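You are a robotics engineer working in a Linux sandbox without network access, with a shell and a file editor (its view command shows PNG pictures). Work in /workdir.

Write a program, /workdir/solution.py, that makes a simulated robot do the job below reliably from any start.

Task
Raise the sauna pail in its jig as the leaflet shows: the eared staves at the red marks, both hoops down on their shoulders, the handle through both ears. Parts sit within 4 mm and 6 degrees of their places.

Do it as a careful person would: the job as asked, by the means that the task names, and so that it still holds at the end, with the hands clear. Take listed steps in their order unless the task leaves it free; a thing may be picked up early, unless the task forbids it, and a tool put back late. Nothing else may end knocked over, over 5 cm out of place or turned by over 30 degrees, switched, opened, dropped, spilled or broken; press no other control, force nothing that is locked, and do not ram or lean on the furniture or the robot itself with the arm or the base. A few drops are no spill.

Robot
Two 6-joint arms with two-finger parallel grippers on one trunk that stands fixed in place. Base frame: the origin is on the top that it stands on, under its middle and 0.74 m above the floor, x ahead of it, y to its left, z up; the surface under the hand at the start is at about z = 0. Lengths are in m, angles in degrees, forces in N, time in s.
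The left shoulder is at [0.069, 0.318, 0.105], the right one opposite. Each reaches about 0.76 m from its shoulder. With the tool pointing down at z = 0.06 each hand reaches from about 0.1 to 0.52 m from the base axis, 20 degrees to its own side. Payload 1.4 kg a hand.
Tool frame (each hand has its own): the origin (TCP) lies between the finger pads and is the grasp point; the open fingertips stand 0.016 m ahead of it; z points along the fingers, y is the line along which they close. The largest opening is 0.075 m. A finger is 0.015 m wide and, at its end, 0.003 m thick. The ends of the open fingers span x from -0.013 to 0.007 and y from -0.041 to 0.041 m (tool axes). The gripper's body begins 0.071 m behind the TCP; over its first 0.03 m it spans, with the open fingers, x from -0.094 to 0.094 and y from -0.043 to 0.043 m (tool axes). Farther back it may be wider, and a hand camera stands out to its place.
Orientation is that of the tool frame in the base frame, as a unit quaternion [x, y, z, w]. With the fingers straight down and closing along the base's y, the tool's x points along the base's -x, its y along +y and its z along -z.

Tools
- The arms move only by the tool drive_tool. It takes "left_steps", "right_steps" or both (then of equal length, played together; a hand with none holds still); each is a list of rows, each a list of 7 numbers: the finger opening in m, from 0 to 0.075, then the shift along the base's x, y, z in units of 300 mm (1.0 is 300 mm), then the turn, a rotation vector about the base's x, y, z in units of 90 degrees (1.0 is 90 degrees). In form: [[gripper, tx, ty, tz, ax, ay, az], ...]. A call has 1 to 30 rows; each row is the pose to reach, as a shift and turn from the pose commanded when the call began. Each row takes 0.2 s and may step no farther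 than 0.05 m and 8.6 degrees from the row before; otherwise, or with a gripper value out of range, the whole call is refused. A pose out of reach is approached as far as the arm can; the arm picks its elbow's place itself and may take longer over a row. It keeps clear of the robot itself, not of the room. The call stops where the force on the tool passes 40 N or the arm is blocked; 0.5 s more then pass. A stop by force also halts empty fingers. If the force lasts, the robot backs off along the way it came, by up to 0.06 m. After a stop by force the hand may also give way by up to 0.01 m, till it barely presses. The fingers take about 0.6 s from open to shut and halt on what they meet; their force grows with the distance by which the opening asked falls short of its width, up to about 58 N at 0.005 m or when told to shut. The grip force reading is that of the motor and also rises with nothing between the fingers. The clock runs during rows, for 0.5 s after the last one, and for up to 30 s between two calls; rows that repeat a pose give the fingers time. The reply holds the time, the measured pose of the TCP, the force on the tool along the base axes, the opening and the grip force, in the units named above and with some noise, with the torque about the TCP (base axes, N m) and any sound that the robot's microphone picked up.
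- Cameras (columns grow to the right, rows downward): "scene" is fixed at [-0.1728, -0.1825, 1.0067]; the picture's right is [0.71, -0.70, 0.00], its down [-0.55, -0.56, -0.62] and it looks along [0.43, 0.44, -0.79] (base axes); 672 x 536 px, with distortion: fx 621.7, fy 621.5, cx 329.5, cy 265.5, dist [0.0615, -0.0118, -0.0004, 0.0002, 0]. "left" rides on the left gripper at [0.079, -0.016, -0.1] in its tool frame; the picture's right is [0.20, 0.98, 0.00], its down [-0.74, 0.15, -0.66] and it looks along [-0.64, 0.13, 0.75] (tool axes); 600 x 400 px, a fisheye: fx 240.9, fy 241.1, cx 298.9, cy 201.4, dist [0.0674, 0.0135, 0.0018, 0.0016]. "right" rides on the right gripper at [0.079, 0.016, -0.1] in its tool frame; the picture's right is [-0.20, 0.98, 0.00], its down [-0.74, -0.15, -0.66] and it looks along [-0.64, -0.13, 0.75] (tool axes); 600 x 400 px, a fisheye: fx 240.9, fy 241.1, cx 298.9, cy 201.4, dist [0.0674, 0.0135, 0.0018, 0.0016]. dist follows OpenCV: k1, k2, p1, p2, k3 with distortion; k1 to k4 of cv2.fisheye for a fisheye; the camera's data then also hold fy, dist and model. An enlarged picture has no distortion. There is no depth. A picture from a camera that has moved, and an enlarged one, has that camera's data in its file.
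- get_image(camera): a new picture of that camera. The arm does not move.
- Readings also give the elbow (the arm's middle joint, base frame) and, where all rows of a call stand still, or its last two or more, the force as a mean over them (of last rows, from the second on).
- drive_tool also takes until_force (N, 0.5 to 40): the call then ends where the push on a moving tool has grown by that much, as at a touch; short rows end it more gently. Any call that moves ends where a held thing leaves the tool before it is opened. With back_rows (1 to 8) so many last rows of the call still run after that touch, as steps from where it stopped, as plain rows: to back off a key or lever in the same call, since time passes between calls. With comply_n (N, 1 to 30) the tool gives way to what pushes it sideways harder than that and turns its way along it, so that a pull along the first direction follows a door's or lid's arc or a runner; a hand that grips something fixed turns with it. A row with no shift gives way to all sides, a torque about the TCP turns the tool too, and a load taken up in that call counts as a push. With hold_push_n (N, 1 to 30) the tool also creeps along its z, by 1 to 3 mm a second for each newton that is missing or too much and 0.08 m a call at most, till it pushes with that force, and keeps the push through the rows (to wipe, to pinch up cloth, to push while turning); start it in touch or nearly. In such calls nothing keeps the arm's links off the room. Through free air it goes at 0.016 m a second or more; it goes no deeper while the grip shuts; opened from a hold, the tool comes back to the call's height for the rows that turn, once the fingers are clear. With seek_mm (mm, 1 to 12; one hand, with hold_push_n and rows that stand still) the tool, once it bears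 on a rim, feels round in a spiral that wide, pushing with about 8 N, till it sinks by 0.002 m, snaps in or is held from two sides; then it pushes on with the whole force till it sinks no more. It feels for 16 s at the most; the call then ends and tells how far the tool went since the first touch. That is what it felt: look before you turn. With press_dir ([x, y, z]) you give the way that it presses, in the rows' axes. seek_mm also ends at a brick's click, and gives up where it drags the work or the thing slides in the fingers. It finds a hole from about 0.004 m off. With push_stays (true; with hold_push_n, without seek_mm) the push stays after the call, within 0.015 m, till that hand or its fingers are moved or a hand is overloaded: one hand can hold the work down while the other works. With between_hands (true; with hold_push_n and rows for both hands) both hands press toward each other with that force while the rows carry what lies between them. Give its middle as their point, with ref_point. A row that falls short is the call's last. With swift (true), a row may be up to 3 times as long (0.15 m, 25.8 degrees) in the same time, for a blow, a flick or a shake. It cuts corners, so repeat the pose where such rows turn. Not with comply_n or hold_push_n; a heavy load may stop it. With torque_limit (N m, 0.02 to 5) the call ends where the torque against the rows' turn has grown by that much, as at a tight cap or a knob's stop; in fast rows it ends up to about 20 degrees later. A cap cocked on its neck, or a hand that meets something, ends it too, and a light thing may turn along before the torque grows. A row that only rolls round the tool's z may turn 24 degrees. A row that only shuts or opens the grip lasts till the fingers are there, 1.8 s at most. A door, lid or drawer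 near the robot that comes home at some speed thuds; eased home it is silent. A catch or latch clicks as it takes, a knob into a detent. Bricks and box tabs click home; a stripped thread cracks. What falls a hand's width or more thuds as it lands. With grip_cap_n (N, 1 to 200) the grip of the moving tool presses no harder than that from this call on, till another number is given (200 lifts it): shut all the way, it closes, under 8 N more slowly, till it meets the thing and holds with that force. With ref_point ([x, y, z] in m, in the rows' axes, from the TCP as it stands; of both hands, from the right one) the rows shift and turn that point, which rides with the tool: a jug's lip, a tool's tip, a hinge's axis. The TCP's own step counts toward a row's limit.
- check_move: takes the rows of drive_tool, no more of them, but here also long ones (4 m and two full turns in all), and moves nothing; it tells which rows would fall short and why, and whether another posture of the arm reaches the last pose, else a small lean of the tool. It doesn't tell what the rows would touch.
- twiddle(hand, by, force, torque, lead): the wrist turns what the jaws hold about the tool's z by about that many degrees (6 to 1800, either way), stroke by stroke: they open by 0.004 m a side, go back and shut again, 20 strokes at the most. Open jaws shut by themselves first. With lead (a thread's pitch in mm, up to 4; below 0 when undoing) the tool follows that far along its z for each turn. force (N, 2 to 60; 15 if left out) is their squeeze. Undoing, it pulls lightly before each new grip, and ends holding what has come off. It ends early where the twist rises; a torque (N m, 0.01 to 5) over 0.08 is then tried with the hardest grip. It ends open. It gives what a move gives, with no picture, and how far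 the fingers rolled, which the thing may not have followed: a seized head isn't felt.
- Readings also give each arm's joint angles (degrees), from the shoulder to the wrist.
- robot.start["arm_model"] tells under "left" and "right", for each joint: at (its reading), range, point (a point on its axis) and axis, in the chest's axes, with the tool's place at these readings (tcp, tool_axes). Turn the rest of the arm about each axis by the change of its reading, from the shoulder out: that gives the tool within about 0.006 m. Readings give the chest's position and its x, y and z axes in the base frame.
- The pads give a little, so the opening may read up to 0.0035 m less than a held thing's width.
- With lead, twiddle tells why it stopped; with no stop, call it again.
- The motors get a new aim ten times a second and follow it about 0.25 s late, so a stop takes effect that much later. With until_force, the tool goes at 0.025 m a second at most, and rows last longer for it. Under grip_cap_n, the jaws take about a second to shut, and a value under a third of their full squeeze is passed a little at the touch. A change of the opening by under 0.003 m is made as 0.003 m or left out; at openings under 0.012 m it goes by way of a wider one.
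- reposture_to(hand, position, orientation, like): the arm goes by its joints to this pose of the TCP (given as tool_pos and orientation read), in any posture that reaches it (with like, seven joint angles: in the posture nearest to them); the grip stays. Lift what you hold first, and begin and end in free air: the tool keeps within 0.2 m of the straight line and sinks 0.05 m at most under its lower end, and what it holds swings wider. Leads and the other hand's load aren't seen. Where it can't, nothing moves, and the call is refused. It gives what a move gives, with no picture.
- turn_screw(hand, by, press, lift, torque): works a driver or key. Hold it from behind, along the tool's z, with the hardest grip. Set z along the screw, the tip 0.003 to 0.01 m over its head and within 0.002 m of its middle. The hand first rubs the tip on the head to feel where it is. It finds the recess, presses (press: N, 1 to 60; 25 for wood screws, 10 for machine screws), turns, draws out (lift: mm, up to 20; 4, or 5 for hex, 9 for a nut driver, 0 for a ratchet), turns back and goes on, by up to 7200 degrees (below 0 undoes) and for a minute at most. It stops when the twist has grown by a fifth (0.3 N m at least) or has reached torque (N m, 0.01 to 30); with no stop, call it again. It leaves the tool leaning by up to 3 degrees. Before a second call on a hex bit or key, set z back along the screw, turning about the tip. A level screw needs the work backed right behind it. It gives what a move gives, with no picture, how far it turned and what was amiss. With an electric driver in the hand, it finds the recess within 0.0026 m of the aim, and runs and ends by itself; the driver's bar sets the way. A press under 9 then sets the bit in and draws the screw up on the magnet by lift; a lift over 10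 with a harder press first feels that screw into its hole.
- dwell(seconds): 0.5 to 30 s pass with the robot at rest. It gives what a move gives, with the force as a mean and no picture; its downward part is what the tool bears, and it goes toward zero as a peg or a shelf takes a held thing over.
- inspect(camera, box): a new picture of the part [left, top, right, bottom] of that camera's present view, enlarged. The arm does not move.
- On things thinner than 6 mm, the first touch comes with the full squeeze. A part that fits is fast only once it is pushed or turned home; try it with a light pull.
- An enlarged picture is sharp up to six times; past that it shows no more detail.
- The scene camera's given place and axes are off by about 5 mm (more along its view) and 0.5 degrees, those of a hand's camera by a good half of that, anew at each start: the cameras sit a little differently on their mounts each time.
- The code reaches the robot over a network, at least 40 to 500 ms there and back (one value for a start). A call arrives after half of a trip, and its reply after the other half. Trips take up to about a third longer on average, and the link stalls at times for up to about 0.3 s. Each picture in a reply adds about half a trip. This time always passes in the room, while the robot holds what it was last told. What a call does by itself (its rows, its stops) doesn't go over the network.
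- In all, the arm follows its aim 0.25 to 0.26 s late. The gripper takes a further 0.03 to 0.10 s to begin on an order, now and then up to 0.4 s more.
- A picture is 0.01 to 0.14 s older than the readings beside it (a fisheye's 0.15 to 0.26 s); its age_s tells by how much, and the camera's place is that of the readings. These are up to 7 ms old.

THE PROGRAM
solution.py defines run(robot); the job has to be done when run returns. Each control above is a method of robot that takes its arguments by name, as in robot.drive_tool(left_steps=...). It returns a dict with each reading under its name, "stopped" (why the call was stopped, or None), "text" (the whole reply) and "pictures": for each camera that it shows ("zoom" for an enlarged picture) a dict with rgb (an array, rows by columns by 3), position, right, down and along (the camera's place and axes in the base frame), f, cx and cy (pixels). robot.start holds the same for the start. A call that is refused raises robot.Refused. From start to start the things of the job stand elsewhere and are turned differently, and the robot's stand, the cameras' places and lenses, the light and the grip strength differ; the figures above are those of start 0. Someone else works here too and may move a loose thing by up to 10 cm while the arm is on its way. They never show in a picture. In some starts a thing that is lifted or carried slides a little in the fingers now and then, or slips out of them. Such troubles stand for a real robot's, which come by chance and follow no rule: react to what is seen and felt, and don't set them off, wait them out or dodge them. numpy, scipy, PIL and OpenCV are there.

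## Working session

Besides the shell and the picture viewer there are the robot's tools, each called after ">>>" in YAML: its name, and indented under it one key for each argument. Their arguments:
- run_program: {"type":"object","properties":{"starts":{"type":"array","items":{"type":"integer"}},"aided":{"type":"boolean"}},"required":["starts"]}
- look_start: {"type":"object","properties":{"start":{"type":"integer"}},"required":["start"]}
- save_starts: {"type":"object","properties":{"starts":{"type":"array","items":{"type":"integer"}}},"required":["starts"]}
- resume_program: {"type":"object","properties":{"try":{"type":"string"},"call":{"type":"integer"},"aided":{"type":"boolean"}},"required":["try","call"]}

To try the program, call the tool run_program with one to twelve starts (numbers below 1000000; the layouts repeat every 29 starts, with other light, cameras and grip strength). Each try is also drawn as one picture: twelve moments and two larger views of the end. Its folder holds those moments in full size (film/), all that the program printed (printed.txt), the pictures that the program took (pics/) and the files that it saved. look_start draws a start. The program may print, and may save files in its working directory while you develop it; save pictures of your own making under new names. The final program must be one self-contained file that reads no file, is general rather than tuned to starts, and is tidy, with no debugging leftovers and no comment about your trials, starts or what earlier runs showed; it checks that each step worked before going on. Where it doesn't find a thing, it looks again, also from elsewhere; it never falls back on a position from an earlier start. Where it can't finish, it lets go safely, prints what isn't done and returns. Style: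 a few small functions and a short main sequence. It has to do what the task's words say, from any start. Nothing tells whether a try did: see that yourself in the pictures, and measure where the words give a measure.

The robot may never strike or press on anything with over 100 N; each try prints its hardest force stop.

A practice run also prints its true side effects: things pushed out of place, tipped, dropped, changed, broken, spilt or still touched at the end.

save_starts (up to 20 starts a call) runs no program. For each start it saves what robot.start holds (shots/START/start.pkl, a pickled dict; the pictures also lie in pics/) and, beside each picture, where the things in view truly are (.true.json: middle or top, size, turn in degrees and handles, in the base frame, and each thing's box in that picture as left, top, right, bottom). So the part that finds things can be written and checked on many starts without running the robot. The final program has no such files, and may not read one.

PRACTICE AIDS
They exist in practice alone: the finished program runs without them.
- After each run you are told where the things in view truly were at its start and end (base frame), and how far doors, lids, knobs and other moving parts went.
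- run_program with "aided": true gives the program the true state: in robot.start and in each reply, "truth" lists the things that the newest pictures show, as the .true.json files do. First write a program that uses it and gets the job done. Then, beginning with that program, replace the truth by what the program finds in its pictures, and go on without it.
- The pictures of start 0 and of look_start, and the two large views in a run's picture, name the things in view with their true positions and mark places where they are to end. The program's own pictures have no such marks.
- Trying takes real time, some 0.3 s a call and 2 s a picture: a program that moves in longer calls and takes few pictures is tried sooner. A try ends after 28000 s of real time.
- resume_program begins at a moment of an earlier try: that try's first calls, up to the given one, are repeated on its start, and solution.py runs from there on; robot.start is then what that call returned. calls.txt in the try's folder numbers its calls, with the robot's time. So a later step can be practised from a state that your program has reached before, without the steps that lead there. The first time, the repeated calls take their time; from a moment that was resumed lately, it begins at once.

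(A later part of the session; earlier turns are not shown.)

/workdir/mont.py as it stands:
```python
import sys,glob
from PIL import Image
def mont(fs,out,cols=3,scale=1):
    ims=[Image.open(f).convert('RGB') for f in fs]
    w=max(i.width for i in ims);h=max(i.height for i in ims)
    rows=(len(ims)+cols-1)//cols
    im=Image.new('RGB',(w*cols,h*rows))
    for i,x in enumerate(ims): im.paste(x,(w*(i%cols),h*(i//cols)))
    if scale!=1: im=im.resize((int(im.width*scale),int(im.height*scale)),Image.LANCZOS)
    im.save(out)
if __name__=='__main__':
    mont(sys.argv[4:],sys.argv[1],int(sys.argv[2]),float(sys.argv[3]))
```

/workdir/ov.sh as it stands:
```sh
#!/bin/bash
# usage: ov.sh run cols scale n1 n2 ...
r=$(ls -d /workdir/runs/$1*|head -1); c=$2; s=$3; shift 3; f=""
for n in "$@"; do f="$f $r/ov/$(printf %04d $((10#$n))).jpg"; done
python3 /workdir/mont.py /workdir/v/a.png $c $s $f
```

>>> run_program:
  starts: [12,22,28]

```text
start 12: the program ran to its end; ended at 989 s after 517 calls; force stops 2, the hardest at 42 N; side effects: pail stave1 is still touched; pail stave3 is still touched; pail stave8 is still touched; picture: runs/024_start12/film.png
truly, at the start (base frame, m): pail bottom middle [0.418, 0.679, 0.025], turned -73.0 degrees; plain stave middle [0.226, 0.52, 0.069], turned -90.0 degrees; plain stave middle [0.278, 0.52, 0.069], turned -90.0 degrees; plain stave middle [0.33, 0.52, 0.069], turned -90.0 degrees; plain stave middle [0.382, 0.52, 0.069], turned -90.0 degrees; eared stave middle [0.434, 0.52, 0.1], turned -90.0 degrees; plain stave middle [0.226, 0.18, 0.069], turned -90.0 degrees; plain stave middle [0.278, 0.18, 0.069], turned -90.0 degrees; plain stave middle [0.33, 0.18, 0.069], turned -90.0 degrees; plain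 stave middle [0.382, 0.18, 0.069], turned -90.0 degrees; eared stave middle [0.434, 0.18, 0.1], turned -90.0 degrees; broad hoop middle [0.184, 0.689, 0.011], turned -80.0 degrees; narrow hoop middle [0.293, 0.009, 0.007], turned -53.0 degrees; pail handle middle [0.44, 0.025, 0.027], turned -90.0 degrees; new leather middle [0.3, -0.365, 0.008], turned -90.0 degrees; leaflet middle [0.632, 0.312, 0.133], turned -92.0 degrees
truly, at the end (base frame, m): pail bottom middle [0.299, 0.35, 0.047], turned -88.0 degrees; plain stave middle [0.337, 0.415, 0.075], turned 148.0 degrees; plain stave middle [0.36, 0.374, 0.078], turned 109.0 degrees; eared stave middle [0.293, 0.426, 0.106], turned -177.0 degrees; plain stave middle [0.229, 0.327, 0.075], turned -70.0 degrees; plain stave middle [0.256, 0.291, 0.076], turned -34.0 degrees; plain stave middle [0.342, 0.291, 0.075], turned 36.0 degrees; plain stave middle [0.367, 0.328, 0.075], turned 73.0 degrees; eared stave middle [0.298, 0.278, 0.106], turned 1.0 degrees; broad hoop middle [0.299, 0.351, 0.057], turned -54.0 degrees; narrow hoop middle [0.293, 0.009, 0.007], turned -53.0 degrees; pail handle middle [0.44, 0.025, 0.027], turned -90.0 degrees; new leather middle [0.3, -0.365, 0.008], turned -90.0 degrees; new leather middle [0.25, -0.44, 0.008], turned -90.0 degrees; leaflet middle [0.632, 0.312, 0.133], turned -92.0 degrees; leaflet middle [0.589, -0.61, 0.133], turned -90.0 degrees
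   SLID at call 37 bottom [-3.97 -2.02 -5.89 -5.32 -1.03  3.15]
   SLID at call 64 bottom [-1.09 -0.03 -3.12 -0.68 -0.63  1.35]
   TROUBLE at call 461: the broad hoop is not down
Trouble: the broad hoop is not down
   TROUBLE at call 483: the fingers are not round the broad hoop
   TROUBLE at call 486: the way is blocked
Trouble: the way is blocked
   !! 505 stopped in row 2 (left hand): the force on the tool passed its limit at 40 N (the readings are from after the stop); the commanded pose is now the measured one []
Trouble: the arm was stopped: stopped in row 2 (left hand): the force on the tool passed its limit at 40 N (the readings are from after the stop); the commanded pose is now the measured one
   !! 513 stopped in row 6 (left hand): the force on the tool passed its limit at 42 N (the readings are from after the stop); the commanded pose is now the measured one []
Trouble: the arm was stopped: stopped in row 6 (left hand): the force on the tool passed its limit at 42 N (the readings are from after the stop); the commanded pose is now the measured one
NOT DONE the broad hoop
== end: call 517, 2009s cpu 106 0:0 1:1 2:16 3:67 4:103 5:139 6:170 7:195 8:228 9:256 10:289 11:315 12:339 13:379

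start 22: the program ran to its end; ended at 917 s after 535 calls; force stops 0; side effects: none; picture: runs/024_start22/film.png
truly, at the start (base frame, m): pail bottom middle [0.46, 0.689, 0.025], turned -68.0 degrees; plain stave middle [0.226, 0.52, 0.069], turned -90.0 degrees; plain stave middle [0.278, 0.52, 0.069], turned -90.0 degrees; plain stave middle [0.33, 0.52, 0.069], turned -90.0 degrees; plain stave middle [0.382, 0.52, 0.069], turned -90.0 degrees; eared stave middle [0.434, 0.52, 0.1], turned -90.0 degrees; plain stave middle [0.226, 0.18, 0.069], turned -90.0 degrees; plain stave middle [0.278, 0.18, 0.069], turned -90.0 degrees; plain stave middle [0.33, 0.18, 0.069], turned -90.0 degrees; plain stave middle [0.382, 0.18, 0.069], turned -90.0 degrees; eared stave middle [0.434, 0.18, 0.1], turned -90.0 degrees; broad hoop middle [0.223, 0.709, 0.011], turned -91.0 degrees; narrow hoop middle [0.284, 0.026, 0.007], turned -98.0 degrees; pail handle middle [0.44, 0.025, 0.027], turned -90.0 degrees; new leather middle [0.3, -0.365, 0.008], turned -90.0 degrees; new leather middle [0.25, -0.44, 0.008], turned -90.0 degrees
truly, at the end (base frame, m): pail bottom middle [0.3, 0.35, 0.047], turned -126.0 degrees; plain stave middle [0.258, 0.41, 0.075], turned -144.0 degrees; plain stave middle [0.344, 0.41, 0.075], turned 144.0 degrees; plain stave middle [0.231, 0.374, 0.075], turned -108.0 degrees; plain stave middle [0.37, 0.373, 0.075], turned 108.0 degrees; eared stave middle [0.301, 0.424, 0.106], turned 180.0 degrees; plain stave middle [0.23, 0.328, 0.075], turned -72.0 degrees; plain stave middle [0.257, 0.291, 0.075], turned -36.0 degrees; plain stave middle [0.343, 0.29, 0.075], turned 36.0 degrees; plain stave middle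 [0.37, 0.327, 0.075], turned 72.0 degrees; eared stave middle [0.3, 0.276, 0.106], turned 0.0 degrees; broad hoop middle [0.3, 0.35, 0.055], turned -65.0 degrees; narrow hoop middle [0.284, 0.026, 0.007], turned -98.0 degrees; pail handle middle [0.44, 0.025, 0.027], turned -90.0 degrees; new leather middle [0.3, -0.365, 0.008], turned -90.0 degrees; new leather middle [0.25, -0.44, 0.008], turned -90.0 degrees
 277: the plain stave does not go down
Trouble: the plain stave does not go down
   SLID at call 286 plain stave [-0.72  0.17 -0.9  -0.03  2.86 -1.54]
   TROUBLE at call 485: the broad hoop is not down
Trouble: the broad hoop is not down
   TROUBLE at call 507: the fingers are not round the broad hoop
Trouble: the fingers are not round the broad hoop
Trouble: the broad hoop is not where it was
   !! 518 None ['left hand out of reach, approached as far as the arm can: row 1 (row 1: joint 4 at its end (1 is at the shoulder); short by 0.019 m and 3.0 degrees)']
   !! 521 None ['left hand out of reach, approached as far as the arm can: row 9 (row 9: joint 4 at its end (1 is at the shoulder); short by 0.032 m and 6.0 degrees)']
   !! 522 None ['left hand out of reach, approached as far as the arm can: row 4 (row 4: joint 4 at its end (1 is at the shoulder); short by 0.008 m and 0.0 degrees)']
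   !! 524 None ["left hand out of reach, approached as far as the arm can: row 1 (row 1: the arm can't take that pose from this posture; short by 0.035 m and 7.0 degrees)"]
   !! 525 None ['left hand out of reach, approached as far as the arm can: row 26 (row 26: joint 4 at its end (1 is at the shoulder); short by 0.008 m and 1.0 degrees)']
   !! 526 None ['left hand out of reach, approached as far as the arm can: row 1 (row 1: joint 4 at its end (1 is at the shoulder); short by 0.013 m and 1.0 degrees)']
   !! 528 None ["left hand out of reach, approached as far as the arm can: row 14 (row 14: the arm can't take that pose from this posture; short by 0.007 m and 2.0 degrees)"]
   !! 529 None ["left hand out of reach, approached as far as the arm can: row 1 (row 1: the arm can't take that pose from this posture; short by 0.008 m and 1.0 degrees)"]
   !! 531 None ["left hand out of reach, approached as far as the arm can: row 1 (row 1: the arm can't take that pose from this posture; short by 0.034 m and 3.0 degrees)"]
   !! 532 None ['left hand out of reach, approached as far as the arm can: row 28 (row 28: joint 4 at its end (1 is at the shoulder); short by 0.011 m and 2.0 degrees)']
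   !! 533 None ['left hand out of reach, approached as far as the arm can: row 1 (row 1: joint 4 at its end (1 is at the shoulder); short by 0.011 m and 2.0 degrees)']
   TROUBLE at call 534: the broad hoop was not found
Trouble: the broad hoop was not found
NOT DONE the broad hoop
== end: call 535, 1842s cpu 119 0:0 1:1 2:16 3:79 4:117 5:155 6:183 7:216 8:244 9:302 10:329 11:352 12:377 13:406

start 28: the program ran to its end; ended at 129 s after 34 calls; force stops 0; side effects: none; picture: runs/024_start28/film.png
truly, at the start (base frame, m): pail bottom middle [0.579, 0.588, 0.025], turned -75.0 degrees; plain stave middle [0.226, 0.52, 0.069], turned -90.0 degrees; plain stave middle [0.278, 0.52, 0.069], turned -90.0 degrees; plain stave middle [0.33, 0.52, 0.069], turned -90.0 degrees; plain stave middle [0.382, 0.52, 0.069], turned -90.0 degrees; eared stave middle [0.434, 0.52, 0.1], turned -90.0 degrees; plain stave middle [0.226, 0.18, 0.069], turned -90.0 degrees; plain stave middle [0.278, 0.18, 0.069], turned -90.0 degrees; plain stave middle [0.33, 0.18, 0.069], turned -90.0 degrees; plain stave middle [0.382, 0.18, 0.069], turned -90.0 degrees; eared stave middle [0.434, 0.18, 0.1], turned -90.0 degrees; broad hoop middle [0.168, 0.659, 0.011], turned -94.0 degrees; narrow hoop middle [0.307, -0.014, 0.007], turned -79.0 degrees; pail handle middle [0.44, 0.025, 0.027], turned -90.0 degrees; new leather middle [0.3, -0.365, 0.008], turned -90.0 degrees; new leather middle [0.25, -0.44, 0.008], turned -90.0 degrees
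truly, at the end (base frame, m): pail bottom middle [0.666, 0.548, 0.025], turned -74.0 degrees; plain stave middle [0.226, 0.52, 0.069], turned -90.0 degrees; plain stave middle [0.278, 0.52, 0.069], turned -90.0 degrees; plain stave middle [0.33, 0.52, 0.069], turned -90.0 degrees; plain stave middle [0.382, 0.52, 0.069], turned -90.0 degrees; eared stave middle [0.434, 0.52, 0.1], turned -90.0 degrees; plain stave middle [0.226, 0.18, 0.069], turned -90.0 degrees; plain stave middle [0.278, 0.18, 0.069], turned -90.0 degrees; plain stave middle [0.33, 0.18, 0.069], turned -90.0 degrees; plain stave middle [0.382, 0.18, 0.069], turned -90.0 degrees; eared stave middle [0.434, 0.18, 0.1], turned -90.0 degrees; broad hoop middle [0.168, 0.659, 0.011], turned -94.0 degrees; narrow hoop middle [0.307, -0.014, 0.007], turned -79.0 degrees; pail handle middle [0.44, 0.025, 0.027], turned -90.0 degrees; new leather middle [0.3, -0.365, 0.008], turned -90.0 degrees; new leather middle [0.25, -0.44, 0.008], turned -90.0 degrees
Trouble: the bottom is not where it was
   TROUBLE at call 29: a pose is out of reach
Trouble: a pose is out of reach
   TROUBLE at call 31: a pose is out of reach
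Trouble: a pose is out of reach
   TROUBLE at call 33: a pose is out of reach
Trouble: a pose is out of reach
NOT DONE the bottom
== end: call 34, 205s cpu 31 0:0 1:1 2:16
```

```bash
cd /workdir; sed -n 1,110p runs/024_start12/log.txt
```

```text
== 0 finding the jig: call 0, 0s
   [1] jig 0.66 n1296 [1.27 0.58 0.8  0.08 0.03 0.2 ]
   [1] jig 0.46 n1288 [10.3   0.    0.78  0.11  0.01 -3.82]
   [1] jig 0.51 n1310 [16.6  -0.53  0.77  0.12 -0.03 -3.88]
   [1] leaflet 1.00 n331 [-6.   -3.91  2.01  0.16  1.43  1.39]
   [1] leaflet 0.47 n331 [-1.66 -3.79  0.83  0.14  1.    1.24]
   [1] leaflet 1.00 n331 [23.18  2.55  2.45  0.1   1.5   1.33]
== 1 looking round: call 1, 11s
   [2] jig 0.86 n730 [  6.32 -10.82  10.93   1.42   6.18   4.94]
   [2] hand 1.00 n52 [ 2.8   0.75 -0.52 -0.18 -0.06  0.01]
   route 32 rows 0.1s
   [5] jig 0.84 n871 [ -4.89   1.34 -12.65  -1.41  -0.2   -0.09]
   [5] hand 0.94 n52 [ 0.01 -0.08  0.13 -0.06 -0.03 -0.01]
   route 20 rows 0.1s
   [7] jig 0.80 n624 [-1.22  3.16 -1.66 -0.71  0.13 -0.16]
   [7] hand 0.98 n52 [ 0.01 -0.02  0.01 -0.   -0.01 -0.01]
   route 36 rows 0.2s
   [10] jig 0.78 n705 [ 0.16 -0.26 -0.31 -0.01  0.01  0.11]
   [10] hand 1.00 n52 [-0.01 -0.02  0.01 -0.    0.01 -0.01]
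   route 47 rows 0.1s
   [13] jig 0.87 n38 [-0.55  0.49 -0.4   0.1   0.21 -0.02]
   [13] bottom 0.28 n152 [-6.36  4.16  1.5  -0.22 -0.02  0.41]
   [13] bottom 0.00 n0 [0. 0. 0. 0. 0. 0.]
   [13] bottom 0.47 n63 [-3.14  3.02 -0.39  0.04 -0.01 -5.51]
   [13] broad hoop 0.32 n313 [ 0.86  2.26 -1.2   0.19  0.14  0.  ]
   [13] broad hoop 0.00 n0 [0. 0. 0. 0. 0. 0.]
   [13] broad hoop 0.00 n37 [0. 0. 0. 0. 0. 0.]
   [13] narrow hoop 0.74 n330 [-2.75  4.28 -0.29 -0.04  0.02  0.  ]
   [13] narrow hoop 0.00 n0 [0. 0. 0. 0. 0. 0.]
   [13] narrow hoop 0.00 n0 [0. 0. 0. 0. 0. 0.]
   [13] handle 0.72 n262 [-0.12 -0.32 -0.36  0.01 -0.    0.28]
   [13] handle 0.62 n239 [-3.72  2.02 -0.04 -0.04 -0.    0.03]
   [13] handle 0.47 n222 [ 2.53 -2.88  1.27  0.11 -0.   -1.27]
   route 52 rows 0.2s
   [16] bottom 0.93 n154 [-0.97  1.13 -1.3  -0.01  0.05 -0.31]
   [16] bottom 0.33 n122 [-3.05 -7.37  0.06  0.06  0.05  3.48]
   [16] bottom 0.18 n134 [ 0.61 -1.94  0.04  0.02  0.02  1.72]
   [16] broad hoop 0.59 n287 [ 0.5   1.72  0.02  0.07  0.17 -0.  ]
   [16] broad hoop 0.23 n384 [-9.42 11.88 -0.59 -0.05  0.1  -0.  ]
   [16] broad hoop 0.27 n376 [ 3.63 -2.23  0.16  0.06  0.04 -0.  ]
== 2 the bottom: call 16, 110s
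   route 18 rows 0.1s
   [19] jig 0.89 n35 [ 0.9  -0.91  1.23  0.01 -0.17 -0.19]
   [19] bottom 0.86 n160 [ 1.54 -0.93  1.88  0.06 -0.12 -0.24]
   settle 0.80 in 11
   [33] jig 0.76 n29 [ 0.11  0.38 -0.03  0.02 -0.08  0.  ]
   [33] bottom 0.86 n141 [-0.01  0.16  0.7   0.15 -0.24 -0.02]
   near True [ 0.31  0.35  1.06  0.3   0.02 -0.11] 4 6
   width 20.400000000000002
   [35] jig 0.93 n30 [ 0.59 -0.27  0.51  0.   -0.16 -0.12]
   [37] jig 0.77 n35 [-0.15 -0.31 -0.44 -0.17  0.11 -0.11]
   [37] bottom 0.27 n146 [-1.42  1.66 -0.46  0.64 -0.09  1.11]
   [37] bottom 0.89 n126 [-3.97 -2.02 -5.89 -5.32 -1.03  3.15]
   SLID at call 37 bottom [-3.97 -2.02 -5.89 -5.32 -1.03  3.15]
   [38] jig 0.80 n35 [ 0.02 -0.14 -0.1  -0.05  0.01  0.02]
   [38] bottom 0.90 n126 [-0.05 -0.18  0.03 -0.15 -0.    0.2 ]
   [38] bottom 0.91 n126 [-0.06 -0.16  0.04 -0.12 -0.    0.23]
   route 65 rows 1.1s
   [42] jig 0.87 n598 [ 2.89  1.23 -1.36  0.32 -0.19  0.33]
   [42] bottom 0.81 n125 [-0.93 -0.13 -2.36 -0.77 -0.03  1.03]
   [42] bottom 0.90 n125 [-0.93 -0.15 -3.02 -0.75  0.15  1.11]
   settle 0.44 in 4
   [48] jig 0.87 n694 [-0.06 -0.    0.54 -0.09  0.01 -0.  ]
   [48] bottom 0.87 n125 [-0.99 -0.08 -2.52 -0.64 -0.11  1.05]
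   [48] bottom 0.92 n125 [-0.97 -0.09 -3.07 -0.59  0.05  1.16]
   settle 0.75 in 14
   [64] jig 0.89 n682 [-0.29  0.01  0.21  0.    0.09 -0.06]
   [64] bottom 0.67 n125 [-1.21 -0.21 -2.1  -1.31 -0.19  1.3 ]
   [64] bottom 0.94 n125 [-1.09 -0.03 -3.12 -0.68 -0.63  1.35]
   SLID at call 64 bottom [-1.09 -0.03 -3.12 -0.68 -0.63  1.35]
   near True [-0.63  0.21  0.77  0.08 -0.07 -0.5 ] 3 2
   [67] jig 0.87 n720 [-0.28 -0.09 -0.08 -0.06  0.11  0.02]
   [67] bottom 0.83 n143 [-0.06  0.02 -0.37 -0.06 -0.12 -0.16]
   near True [-0.69  0.23  0.4   0.02 -0.18 -0.66] 1.3 1.3
== 3 the stave at 90 degrees: call 67, 279s
   route 41 rows 1.7s
   [71] jig 0.63 n149 [-0.56  0.86  0.89  0.45 -0.08  0.15]
   [71] eared stave 0.63 n172 [-0.07  0.04 -0.06 -0.    0.05  0.05]
   settle 0.58 in 2
   [76] jig 0.89 n186 [-0.24 -0.15 -0.28 -0.08  0.1   0.02]
   [76] eared stave 0.68 n202 [-0.03  0.06 -0.02 -0.01 -0.07 -0.12]
   near True [ 0.21  0.22  0.2   0.17  0.17 -0.16] 4 6
   width 6.2
   [78] jig 0.89 n186 [-0.04 -0.18 -0.09 -0.03  0.04 -0.03]
   [80] jig 0.88 n153 [-0.29 -0.15  0.36  0.03  0.04 -0.02]
   [80] eared stave 0.83 n175 [ 0.    0.2  -0.15  0.09  0.05 -0.11]
   [80] eared stave 0.81 n173 [ 0.43  0.11 -0.98  0.05  0.4  -0.23]
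   route 46 rows 1.1s
   [83] jig 0.82 n363 [ 0.92  0.02 -0.02  0.2  -0.32 -0.1 ]
   [83] eared stave 0.80 n173 [ 0.02  0.16 -0.16  0.32  0.05 -0.03]
   [83] eared stave 0.81 n172 [ 0.86  0.02 -1.65  0.23  0.71 -0.26]
   settle 0.38 in 8
   [92] jig 0.81 n399 [-0.35  0.18 -0.12 -0.    0.14  0.18]
   [92] eared stave 0.78 n173 [-0.08  0.08 -0.17  0.24  0.05 -0.09]
   [92] eared stave 0.77 n171 [ 1.41 -0.07 -0.38  0.11  0.12 -0.22]
   settle 0.55 in 5
   [98] jig 0.80 n418 [ 0.36 -0.05 -0.09 -0.01 -0.01 -0.14]
   [98] eared stave 0.73 n173 [-0.1   0.07 -0.14  0.25  0.02 -0.02]
   [98] eared stave 0.74 n171 [ 0.45 -0.03 -1.29  0.18  0.26 -0.18]
   near True [-0.29 -0.98  0.17 -0.23  0.16 -0.22] 2.5 2.5
   [100] jig 0.87 n463 [ 0.12  0.04 -0.13 -0.02  0.08  0.  ]
   [100] eared stave 0.73 n167 [ 0.04  0.04 -0.13  0.09  0.01 -0.15]
   [100] eared stave 0.76 n165 [ 0.95 -0.13 -1.94  0.01  0.16 -0.32]
   near True [0.5  1.65 0.26 0.33 0.   0.54] 3.5 3
   [103] jig 0.84 n396 [-0.14 -0.28  0.36 -0.06 -0.05  0.04]
   [103] eared stave 0.67 n175 [-0.01  0.01 -0.22 -0.33 -0.12  0.07]
   near True [ 0.5   1.66  0.04  0.   -0.12  0.61] 3 4
== 4 the stave at 270 degrees: call 103, 424s
   route 38 rows 0.7s
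   [107] jig 1.00 n21 [-0.82 -0.87  0.75 -0.21 -0.08 -0.08]
```

```bash
cd /workdir; awk '/== 13/,0' runs/024_start12/log.txt | head -70; echo; awk '/== 13/,0' runs/024_start22/log.txt | head -60
```

```text
== 13 the broad hoop: call 379, 1401s
   route 30 rows 0.1s
   [382] jig 0.96 n95 [-0.37 -0.33 -0.18 -0.    0.13 -0.05]
   [382] broad hoop 0.31 n278 [ 1.25  0.38 -1.46  0.2   0.08 -0.  ]
   [382] broad hoop 0.08 n163 [ 4.84 -0.14  0.32 -0.01 -0.02 -0.  ]
   [382] broad hoop 0.00 n0 [0. 0. 0. 0. 0. 0.]
   route 52 rows 0.1s
   [385] broad hoop 0.61 n299 [-1.13 -3.01  0.4   0.18  0.17 -0.  ]
   [385] broad hoop 0.35 n264 [-8.24  5.37 -0.14  0.07  0.09 -0.  ]
   [385] broad hoop 0.23 n376 [-4.22 -1.8  -0.44 -0.01 -0.11 -0.  ]
   route 28 rows 0.1s
   [388] jig 0.64 n108 [ 0.16 -0.21  0.67  0.04 -0.22  0.01]
   [388] broad hoop 0.90 n326 [ 1.97 -0.01  2.87  0.22 -0.53  0.  ]
   settle 0.57 in 1
   [392] jig 0.65 n91 [-0.2   0.09 -0.34 -0.01  0.08  0.02]
   [392] broad hoop 0.92 n317 [ 0.2  -0.4   0.31 -0.06 -0.2   0.  ]
   near True [ 0.79  0.1   0.13  0.29  0.03 -0.2 ] 4 6
   width 1.9
   [394] jig 0.64 n88 [ 0.06 -0.05  0.05 -0.01 -0.03 -0.  ]
   [396] jig 0.80 n104 [-0.22 -0.01 -0.63 -0.05  0.02 -0.03]
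   [396] broad hoop 0.94 n314 [-0.22  0.72 -0.22 -0.09 -0.08 -1.57]
   [396] broad hoop 0.93 n316 [-0.8   0.79  0.21  0.2  -0.1  -1.17]
   route 60 rows 1.5s
   [400] jig 0.92 n218 [-0.44  0.19  0.51  0.19 -0.19  0.02]
   [400] broad hoop 0.90 n315 [-0.13  0.65 -0.1  -0.01 -0.11 -1.65]
   [400] broad hoop 0.90 n316 [-0.73  0.71  0.34  0.29 -0.15 -1.24]
   settle 0.21 in 6
   [413] jig 0.96 n211 [ 0.1  -0.07  0.05 -0.01 -0.08 -0.01]
   [413] broad hoop 0.91 n314 [-0.12  0.63 -0.1  -0.01 -0.15 -1.61]
   [413] broad hoop 0.92 n315 [-0.74  0.69  0.36  0.28 -0.19 -1.22]
   [424] jig 0.91 n207 [ 0.05  0.05 -0.09  0.01  0.01  0.02]
   [424] broad hoop 0.91 n301 [-0.14  0.68 -0.13 -0.01 -0.13 -1.56]
   [424] broad hoop 0.90 n301 [-0.69  0.75  0.26  0.26 -0.16 -1.19]
   settle 0.35 in 3
   [441] jig 0.89 n212 [-0.31 -0.28 -0.29 -0.08  0.08 -0.15]
   [441] broad hoop 0.90 n271 [-0.16  0.68 -0.15 -0.07 -0.19 -1.55]
   [441] broad hoop 0.90 n270 [-0.75  0.77  0.26  0.21 -0.23 -1.16]
   route 22 rows 1.0s
   [461] jig 0.85 n752 [ 0.68  0.37 -0.31  0.02 -0.24  0.03]
   [461] broad hoop 0.57 n175 [-0.29 -0.11 -0.81  1.14  0.41  0.  ]
   TROUBLE at call 461: the broad hoop is not down
   route 54 rows 3.8s
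   [466] jig 0.85 n101 [ 0.54 -0.31  1.87 -0.05 -0.5   0.02]
   [466] broad hoop 0.83 n66 [-1.01  2.19  1.95 -0.11 -0.63 -0.  ]
   settle 26.60 in 14
   [483] jig 0.14 n93 [-0.11 -0.22  0.08 -0.05  0.    0.02]
   [483] broad hoop 0.45 n57 [-3.17 13.75 -2.17 -0.24  0.55  0.  ]
   near False [-35.51  11.32   1.48  -3.77  -5.26   1.28] 4 6
   TROUBLE at call 483: the fingers are not round the broad hoop
   TROUBLE at call 486: the way is blocked
   route 3 rows 0.0s
   [490] jig 0.44 n107 [ 1.22  0.17  2.03 -0.06 -0.65  0.13]
   [490] broad hoop 0.86 n69 [ 2.39 -7.83  0.87  0.21 -0.32  0.  ]
   !! 505 stopped in row 2 (left hand): the force on the tool passed its limit at 40 N (the readings are from after the stop); the commanded pose is now the measured one []
   route 3 rows 0.0s
   [511] jig 0.30 n91 [ 0.62 -1.19  1.49 -0.04 -0.28 -0.13]
   [511] broad hoop 0.84 n70 [ 2.51  3.56 -0.85  0.12 -0.11 -0.  ]
   !! 513 stopped in row 6 (left hand): the force on the tool passed its limit at 42 N (the readings are from after the stop); the commanded pose is now the measured one []
NOT DONE the broad hoop
== end: call 517, 2009s cpu 106 0:0 1:1 2:16 3:67 4:103 5:139 6:170 7:195 8:228 9:256 10:289 11:315 12:339 13:379

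== 13 the broad hoop: call 406, 1390s
   route 28 rows 0.1s
   [408] jig 0.92 n120 [-0.13 -0.12  0.01 -0.03  0.02 -0.02]
   [408] broad hoop 0.31 n246 [-0.43 -0.38 -1.15  0.08 -0.01 -0.  ]
   [408] broad hoop 0.00 n0 [0. 0. 0. 0. 0. 0.]
   [408] broad hoop 0.00 n7 [0. 0. 0. 0. 0. 0.]
   route 48 rows 0.1s
   [411] jig 0.00 n2 [0. 0. 0. 0. 0. 0.]
   [411] broad hoop 0.63 n365 [ 0.49  0.79 -0.94  0.06 -0.09 -0.  ]
   [411] broad hoop 0.34 n297 [-7.53  7.83 -0.82 -0.05  0.02  0.  ]
   [411] broad hoop 0.18 n383 [ -6.96 -15.08   0.08   0.16   0.05  -0.  ]
   route 27 rows 0.1s
   [414] jig 0.68 n38 [ 0.02  0.05  1.01  0.08 -0.17  0.06]
   [414] broad hoop 0.86 n340 [ 0.51 -0.87  1.58 -0.1  -0.03 -0.  ]
   settle 0.86 in 2
   [419] jig 0.31 n32 [-0.1  -0.03 -0.32 -0.03  0.08  0.01]
   [419] broad hoop 0.90 n330 [ 0.2  -0.4   0.93  0.05 -0.09  0.  ]
   near True [ 1.69 -0.05  0.89  0.27  0.01 -0.18] 4 6
   width 1.8
   [421] jig 0.34 n32 [-0.23  0.   -0.4  -0.03  0.1   0.03]
   [423] jig 0.73 n44 [-0.23 -0.06 -0.54 -0.05  0.09 -0.01]
   [423] broad hoop 0.94 n323 [ 0.13 -0.35  0.14  0.46  0.02 -0.06]
   [423] broad hoop 0.94 n322 [ 0.25 -0.37  0.06  0.4   0.02 -0.16]
   route 54 rows 1.2s
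   [426] jig 0.91 n221 [-0.08 -0.03  0.12  0.03 -0.05 -0.01]
   [426] broad hoop 0.90 n323 [ 0.26 -0.56  0.33  0.47  0.   -0.15]
   [426] broad hoop 0.90 n323 [ 0.29 -0.57  0.39  0.47  0.   -0.19]
   settle 0.18 in 3
   [435] jig 0.90 n213 [-0.04 -0.    0.06  0.01 -0.04  0.03]
   [435] broad hoop 0.88 n324 [ 0.24 -0.55  0.31  0.47 -0.03 -0.1 ]
   [435] broad hoop 0.89 n323 [ 0.28 -0.58  0.37  0.46 -0.04 -0.16]
   [446] jig 0.80 n210 [ 0.01 -0.36 -0.36 -0.12  0.07 -0.1 ]
   [446] broad hoop 0.86 n305 [ 0.17 -0.41  0.2   0.41 -0.04 -0.04]
   [446] broad hoop 0.88 n304 [ 0.24 -0.44  0.22  0.37 -0.05 -0.13]
   settle 0.33 in 6
   [465] jig 0.81 n210 [-0.02 -0.    0.23  0.03 -0.05 -0.02]
   [465] broad hoop 0.91 n281 [ 0.13 -0.36  0.14  0.42 -0.07  0.04]
   [465] broad hoop 0.90 n281 [ 0.26 -0.39  0.08  0.34 -0.08 -0.08]
   route 22 rows 0.9s
   [485] jig 0.82 n758 [ 0.37  0.58 -0.73  0.09 -0.14 -0.01]
   [485] broad hoop 0.58 n179 [-0.38 -0.57  0.23  0.19  0.25  0.  ]
   TROUBLE at call 485: the broad hoop is not down
   route 50 rows 1.5s
   [490] jig 0.83 n75 [ 0.03 -0.34  0.55 -0.01 -0.09 -0.03]
   [490] broad hoop 0.93 n98 [ 0.67  0.7   0.14  0.1  -0.04 -0.  ]
   settle 20.14 in 14
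   [507] jig 0.78 n77 [ 0.3  -0.91  0.53 -0.05 -0.06 -0.11]
   [507] broad hoop 0.88 n99 [ 0.47  0.57 -0.02 -0.11 -0.11 -0.  ]
   near False [-16.57  -8.17 -10.47  -0.2   -1.1    0.36] 4 6
   TROUBLE at call 507: the fingers are not round the broad hoop
   route 3 rows 0.0s
   [513] jig 0.77 n77 [ 0.02  0.44 -0.33  0.06  0.05  0.03]
   [513] broad hoop 0.34 n124 [ 0.84 -1.51  0.5   0.37  0.28  0.  ]
   route 33 rows 0.1s
   [517] broad hoop 0.18 n377 [ 2.61  4.02  0.1  -0.05  0.06  0.  ]
   [517] broad hoop 0.17 n376 [1.66 2.96 0.47 0.1  0.04 0.  ]
   [517] broad hoop 0.17 n376 [-8.08  3.46 -0.35 -0.04 -0.05 -0.  ]
   route 50 rows 0.1s
   !! 518 None ['left hand out of reach, approached as far as the arm can: row 1 (row 1: joint 4 at its end (1 is at the shoulder); short by 0.019 m and 3.0 degrees)']
   [520] jig 0.89 n799 [-0.2   0.27  0.45  0.09  0.05  0.11]
```

```bash
cd /workdir; for s in 12 22 28; do stat -c '%y %n' runs/024_start$s/ck00.pkl runs/024_start$s/servo.pkl; done; ./ov.sh 024_start12 3 0.5 35 37 42 461 16 385; grep -E "near|settle|==|TROUB|SLID" runs/024_start22/log.txt | head -100
```

```text
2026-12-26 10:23:42.338485299 +0000 runs/024_start12/ck00.pkl
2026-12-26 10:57:10.908860445 +0000 runs/024_start12/servo.pkl
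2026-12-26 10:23:44.896950532 +0000 runs/024_start22/ck00.pkl
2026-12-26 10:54:26.616867823 +0000 runs/024_start22/servo.pkl
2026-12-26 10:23:44.676950542 +0000 runs/024_start28/ck00.pkl
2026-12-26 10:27:09.241069524 +0000 runs/024_start28/servo.pkl
== 0 finding the jig: call 0, 0s
== 1 looking round: call 1, 10s
== 2 the bottom: call 16, 106s
   settle 0.93 in 4
   near True [ 1.04 -0.73  0.7   0.33  0.57  0.31] 4 6
   settle 0.42 in 8
   settle 0.40 in 4
   near True [ 0.15 -0.14  1.31  0.21 -0.   -0.31] 3 2
   near False [ 2.56  2.55  0.6  -0.09  0.   -2.19] 1.3 1.3
   TROUBLE at call 54: the bottom is off its seat
   settle 0.59 in 1
   near True [-0.25  0.37  0.51  0.07  0.12 -0.05] 4 6
   settle 0.37 in 1
   settle 0.33 in 2
   near True [-0.22  0.16  0.7   0.14 -0.15  0.07] 3 2
   near True [ 0.15  0.9   0.61  0.01 -0.12 -0.11] 1.3 1.3
== 3 the stave at 90 degrees: call 79, 314s
   settle 1.06 in 5
   near True [ 0.62  0.39  0.79 -0.39  0.18  0.33] 4 6
   settle 0.41 in 8
   settle 0.42 in 3
   near True [ 0.25 -0.48  0.16 -0.21 -0.02  0.01] 2.5 2.5
   near True [-0.05 -1.24  2.36 -0.33 -0.23  0.23] 3.5 3
   near True [-0.14 -0.94  1.33 -0.74 -0.12  0.04] 3 4
== 4 the stave at 270 degrees: call 117, 454s
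   settle 0.32 in 3
   near True [-0.19 -0.23 -0.14 -0.16 -0.12 -0.04] 4 6
   settle 0.60 in 4
   settle 0.60 in 10
   near True [ 0.34  0.29  0.54  0.07  0.04 -0.01] 2.5 2.5
   near True [-0.72 -0.05 -0.38  0.21  0.12 -0.05] 3.5 3
   near True [-0.97  0.08 -1.39  0.21  0.27  0.32] 3 4
== 5 the stave at 126 degrees: call 155, 582s
   settle 1.09 in 2
   near True [ 0.47 -0.72 -0.21  0.06  0.01  0.08] 4 6
   settle 0.56 in 3
   settle 0.58 in 3
   near True [-0.35 -0.12 -0.7   0.16  0.04 -0.03] 2.5 2.5
   near True [-0.23 -0.01  0.51 -0.15  0.04 -0.04] 3.5 3
   near True [-0.06  0.18  0.39 -0.09 -0.26  0.77] 3 4
== 6 the stave at 234 degrees: call 183, 675s
   settle 0.76 in 1
   near True [-0.45  0.34 -0.38  0.1   0.    0.65] 4 6
   settle 0.65 in 7
   settle 0.40 in 5
   near True [ 0.43  0.45 -0.28  0.14 -0.28 -0.32] 2.5 2.5
   near True [ 0.04 -1.47  0.09 -0.17  0.08 -0.03] 3.5 3
   near True [ 0.   -1.83 -0.39 -0.07 -0.44 -0.09] 3 4
== 7 the stave at 198 degrees: call 216, 776s
   settle 0.73 in 1
   near True [-0.35  0.33 -0.11 -0.1   0.09 -0.08] 4 6
   settle 0.49 in 5
   settle 0.40 in 2
   near True [-0.15 -0.53 -0.09 -0.11 -0.16 -0.06] 2.5 2.5
   near True [ 0.7  -0.43  0.07 -0.09 -0.05 -0.07] 3.5 3
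   near True [ 0.41 -0.56 -0.07 -0.02  0.12  0.09] 3 4
== 8 the stave at 162 degrees: call 244, 861s
   settle 1.15 in 0
   near True [0.11 0.85 0.32 0.23 0.09 0.37] 4 6
   settle 0.56 in 11
   settle 0.61 in 4
   near True [ 0.93  0.06  0.11  0.22 -0.2  -0.18] 2.5 2.5
   SLID at call 277 plain stave [ 0.39  0.46  0.92  1.02 -2.71  1.32]
   near False [ 0.99 -4.38 -0.83 -2.74 -0.25 -1.23] 3.5 3
   TROUBLE at call 277: the plain stave does not go down
   SLID at call 286 plain stave [-0.72  0.17 -0.9  -0.03  2.86 -1.54]
   settle 0.51 in 6
   settle 0.31 in 3
   near True [-0.17 -0.39  0.06  0.06  0.01  0.1 ] 2.5 2.5
   near True [ 0.14  0.05  0.01  0.16 -0.02  0.24] 3.5 3
   near True [ 0.26 -0.14 -0.25  0.2  -0.16  0.78] 3 4
== 9 the stave at 54 degrees: call 302, 1023s
   settle 0.66 in 1
   near True [-0.38  0.54 -0.28  0.17 -0.15 -0.16] 4 6
   settle 0.63 in 5
   settle 0.34 in 1
   near True [ 0.15  0.19 -0.57 -0.01  0.04 -0.15] 2.5 2.5
   near True [0.14 0.48 0.17 0.01 0.08 0.87] 3.5 3
   near True [-0.94  0.83 -0.28 -0.76 -0.1  -1.57] 3 4
== 10 the stave at 18 degrees: call 329, 1106s
   settle 1.05 in 0
   near True [-1.25 -0.44 -0.84 -0.02  0.03 -0.15] 4 6
   settle 0.50 in 2
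   settle 0.58 in 1
   near True [ 0.15 -0.16 -0.81 -0.12  0.04  0.16] 2.5 2.5
   near True [ 0.08 -0.18  0.14 -0.12 -0.11  0.1 ] 3.5 3
   near True [ 0.22 -0.1  -0.1   0.2  -0.05  0.37] 3 4
== 11 the stave at 306 degrees: call 352, 1198s
   settle 0.47 in 2
   near True [-0.02  0.21  0.12 -0.09 -0.03  0.13] 4 6
   settle 0.66 in 2
   settle 0.45 in 2
   near True [ 0.07  0.39  0.94  0.28 -0.02 -0.08] 2.5 2.5
   near True [-0.16  0.67  0.41  0.16 -0.01  0.12] 3.5 3
   near True [-0.27  0.39 -0.29 -0.73 -0.23  1.45] 3 4
== 12 the stave at 342 degrees: call 377, 1292s
   settle 1.00 in 0
   near True [ 0.68 -0.42 -0.21  0.18 -0.03  0.11] 4 6
   settle 0.67 in 4
   settle 0.32 in 5
```

View /workdir/v/a.png

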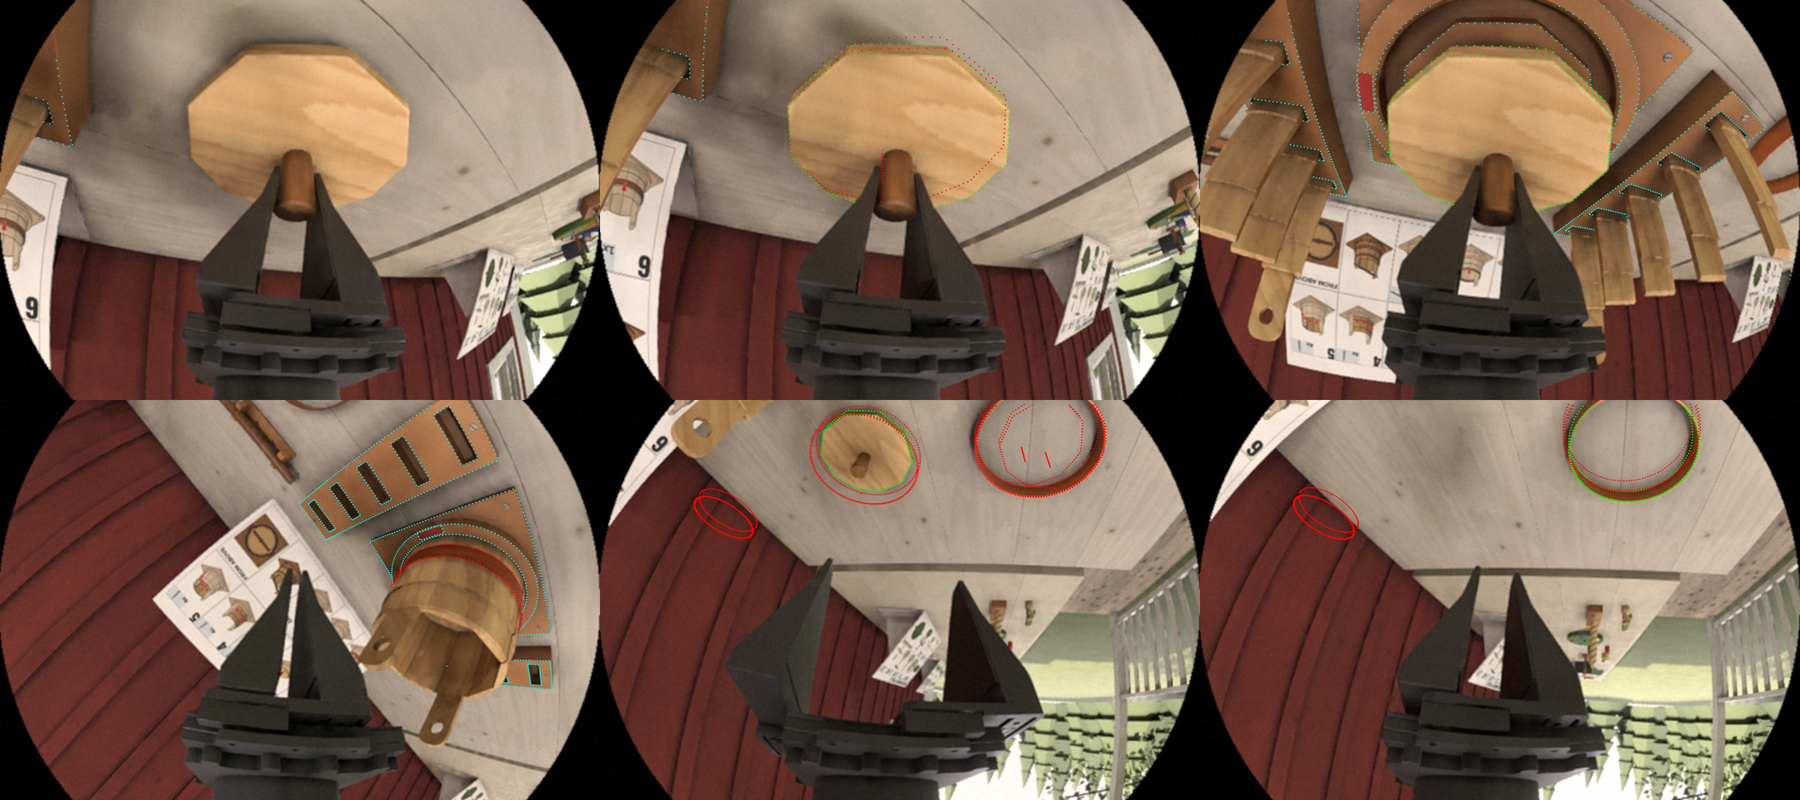

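```bash
cd /workdir; ./ov.sh 024_start12 2 0.75 33 35; cp v/a.png v/b.png; ./ov.sh 024_start22 3 0.5 50 54 275 277 286 485; sed -n '/== 2 /,/== 3 /p' runs/024_start22/log.txt | head -32;  sed -n '/== 8 /,/== 9 /p' runs/024_start22/log.txt | head -40
```

```text
== 2 the bottom: call 16, 106s
   route 20 rows 0.1s
   [19] jig 0.00 n4 [0. 0. 0. 0. 0. 0.]
   [19] bottom 0.82 n135 [-1.08  0.06 -0.07 -0.02 -0.06 -0.04]
   settle 0.93 in 4
   [26] jig 0.00 n3 [0. 0. 0. 0. 0. 0.]
   [26] bottom 0.86 n146 [ 0.38  0.14  0.78  0.09 -0.25  0.27]
   near True [ 1.04 -0.73  0.7   0.33  0.57  0.31] 4 6
   width 20.6
   [28] jig 0.00 n2 [0. 0. 0. 0. 0. 0.]
   [30] jig 0.00 n5 [0. 0. 0. 0. 0. 0.]
   [30] bottom 0.15 n134 [-0.67  1.46 -0.14 -0.08 -0.08  1.76]
   [30] bottom 0.55 n146 [-8.39 -0.74 -4.03 -3.44 -0.75  5.75]
   [31] jig 0.00 n5 [0. 0. 0. 0. 0. 0.]
   [31] bottom 0.19 n134 [-0.49  1.61 -0.25 -0.07 -0.05  1.63]
   [31] bottom 0.60 n146 [-8.4  -0.81 -4.05 -3.52 -0.8   5.74]
   route 62 rows 2.6s
   [35] jig 0.85 n542 [ 0.08 -0.34 -0.22  0.04  0.06  0.06]
   [35] bottom 0.19 n133 [-0.41  1.46 -0.01  0.2  -0.01  2.3 ]
   [35] bottom 0.57 n146 [-8.42 -0.72 -3.66 -3.43 -0.9   5.7 ]
   settle 0.42 in 8
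   [45] jig 0.78 n652 [-0.18 -0.16 -0.16 -0.06  0.04  0.07]
   [45] bottom 0.28 n133 [-0.65  1.52  0.13  0.31  0.01  2.42]
   [45] bottom 0.54 n146 [-8.42 -0.63 -3.81 -3.45 -0.89  5.74]
   settle 0.40 in 4
   [51] jig 0.74 n674 [ 0.2  -0.07 -0.17 -0.    0.03 -0.11]
   [51] bottom 0.38 n151 [ 0.89 -0.29  0.1  -0.78  0.05 -0.27]
   [51] bottom 0.53 n145 [-8.49 -0.55 -3.28 -3.35 -0.74  5.7 ]
   near True [ 0.15 -0.14  1.31  0.21 -0.   -0.31] 3 2
   [54] jig 0.86 n645 [ 0.18  0.11  0.22  0.05 -0.12 -0.06]
   [54] bottom 0.89 n105 [ 2.39  2.71 -0.72 -0.3   0.   -1.88]
   near False [ 2.56  2.55  0.6  -0.09  0.   -2.19] 1.3 1.3
== 8 the stave at 162 degrees: call 244, 861s
   route 36 rows 1.4s
   [248] jig 0.79 n269 [ 0.35 -0.76 -0.32 -0.08  0.04 -0.01]
   [248] plain stave 0.75 n161 [ 0.04  0.06 -0.09 -0.   -0.11  0.05]
   settle 1.15 in 0
   [251] jig 0.85 n282 [-0.06 -0.31  0.23  0.01 -0.02 -0.08]
   [251] plain stave 0.75 n158 [-0.06 -0.   -0.03  0.   -0.    0.2 ]
   near True [0.11 0.85 0.32 0.23 0.09 0.37] 4 6
   width 6.6
   [253] jig 0.86 n282 [-0.08 -0.06 -0.04 -0.01  0.02 -0.03]
   [255] jig 0.88 n278 [ 0.01 -0.15  0.17 -0.   -0.04 -0.02]
   [255] plain stave 0.81 n173 [-0.19  0.42 -0.09  0.65 -0.   -0.05]
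   [255] plain stave 0.81 n170 [-0.81  0.53  0.75  0.71  0.32  0.  ]
   route 37 rows 0.7s
   [258] jig 0.76 n323 [ 0.36  0.19  0.06  0.06 -0.06  0.09]
   [258] plain stave 0.79 n171 [-0.18  0.63 -0.18  0.97 -0.02 -0.22]
   [258] plain stave 0.77 n173 [ 0.53  0.46 -1.31  0.91 -0.42 -0.2 ]
   settle 0.56 in 11
   [270] jig 0.77 n331 [-0.11  0.02 -0.12 -0.09  0.13  0.08]
   [270] plain stave 0.73 n123 [-0.13  0.52 -0.21  1.01  0.04 -0.09]
   [270] plain stave 0.67 n121 [ 1.52  0.41 -1.52  1.09  1.96 -1.09]
   settle 0.61 in 4
   [275] jig 0.80 n338 [-0.09 -0.13  0.16 -0.05 -0.01 -0.02]
   [275] plain stave 0.74 n109 [-0.24  0.42 -0.17  0.82  0.01  0.11]
   [275] plain stave 0.72 n108 [-0.24  0.44 -0.17  0.89  0.44  0.06]
   near True [ 0.93  0.06  0.11  0.22 -0.2  -0.18] 2.5 2.5
   [277] jig 0.87 n326 [ 0.12  0.23  0.16  0.1  -0.06  0.01]
   [277] plain stave 0.60 n90 [ 0.17  0.38  0.13  1.38 -0.02  0.94]
   [277] plain stave 0.75 n87 [ 0.39  0.46  0.92  1.02 -2.71  1.32]
   SLID at call 277 plain stave [ 0.39  0.46  0.92  1.02 -2.71  1.32]
   near False [ 0.99 -4.38 -0.83 -2.74 -0.25 -1.23] 3.5 3
   TROUBLE at call 277: the plain stave does not go down
   route 5 rows 0.0s
   [286] jig 0.78 n324 [ 0.08 -0.07 -0.08 -0.05  0.05 -0.02]
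   [286] plain stave 0.61 n170 [ 0.13  0.05 -0.09 -0.27  0.05 -0.87]
   [286] plain stave 0.78 n168 [-0.72  0.17 -0.9  -0.03  2.86 -1.54]
   SLID at call 286 plain stave [-0.72  0.17 -0.9  -0.03  2.86 -1.54]
   settle 0.51 in 6
   [293] jig 0.76 n328 [-0.15  0.03 -0.05  0.02  0.07 -0.04]
   [293] plain stave 0.78 n120 [ 0.02 -0.02 -0.05  0.09  0.04  0.22]Traceback (most recent call last):
  File "/workdir/mont.py", line 12, in <module>
    mont(sys.argv[4:],sys.argv[1],int(sys.argv[2]),float(sys.argv[3]))
    ~~~~^^^^^^^^^^^^^^^^^^^^^^^^^^^^^^^^^^^^^^^^^^^^^^^^^^^^^^^^^^^^^^
  File "/workdir/mont.py", line 4, in mont
    ims=[Image.open(f).convert('RGB') for f in fs]
         ~~~~~~~~~~^^^
    fp = builtins.open(filename, "rb")
FileNotFoundError: [Errno 2] No such file or directory: '/workdir/runs/024_start22/ov/0050.jpg'
```

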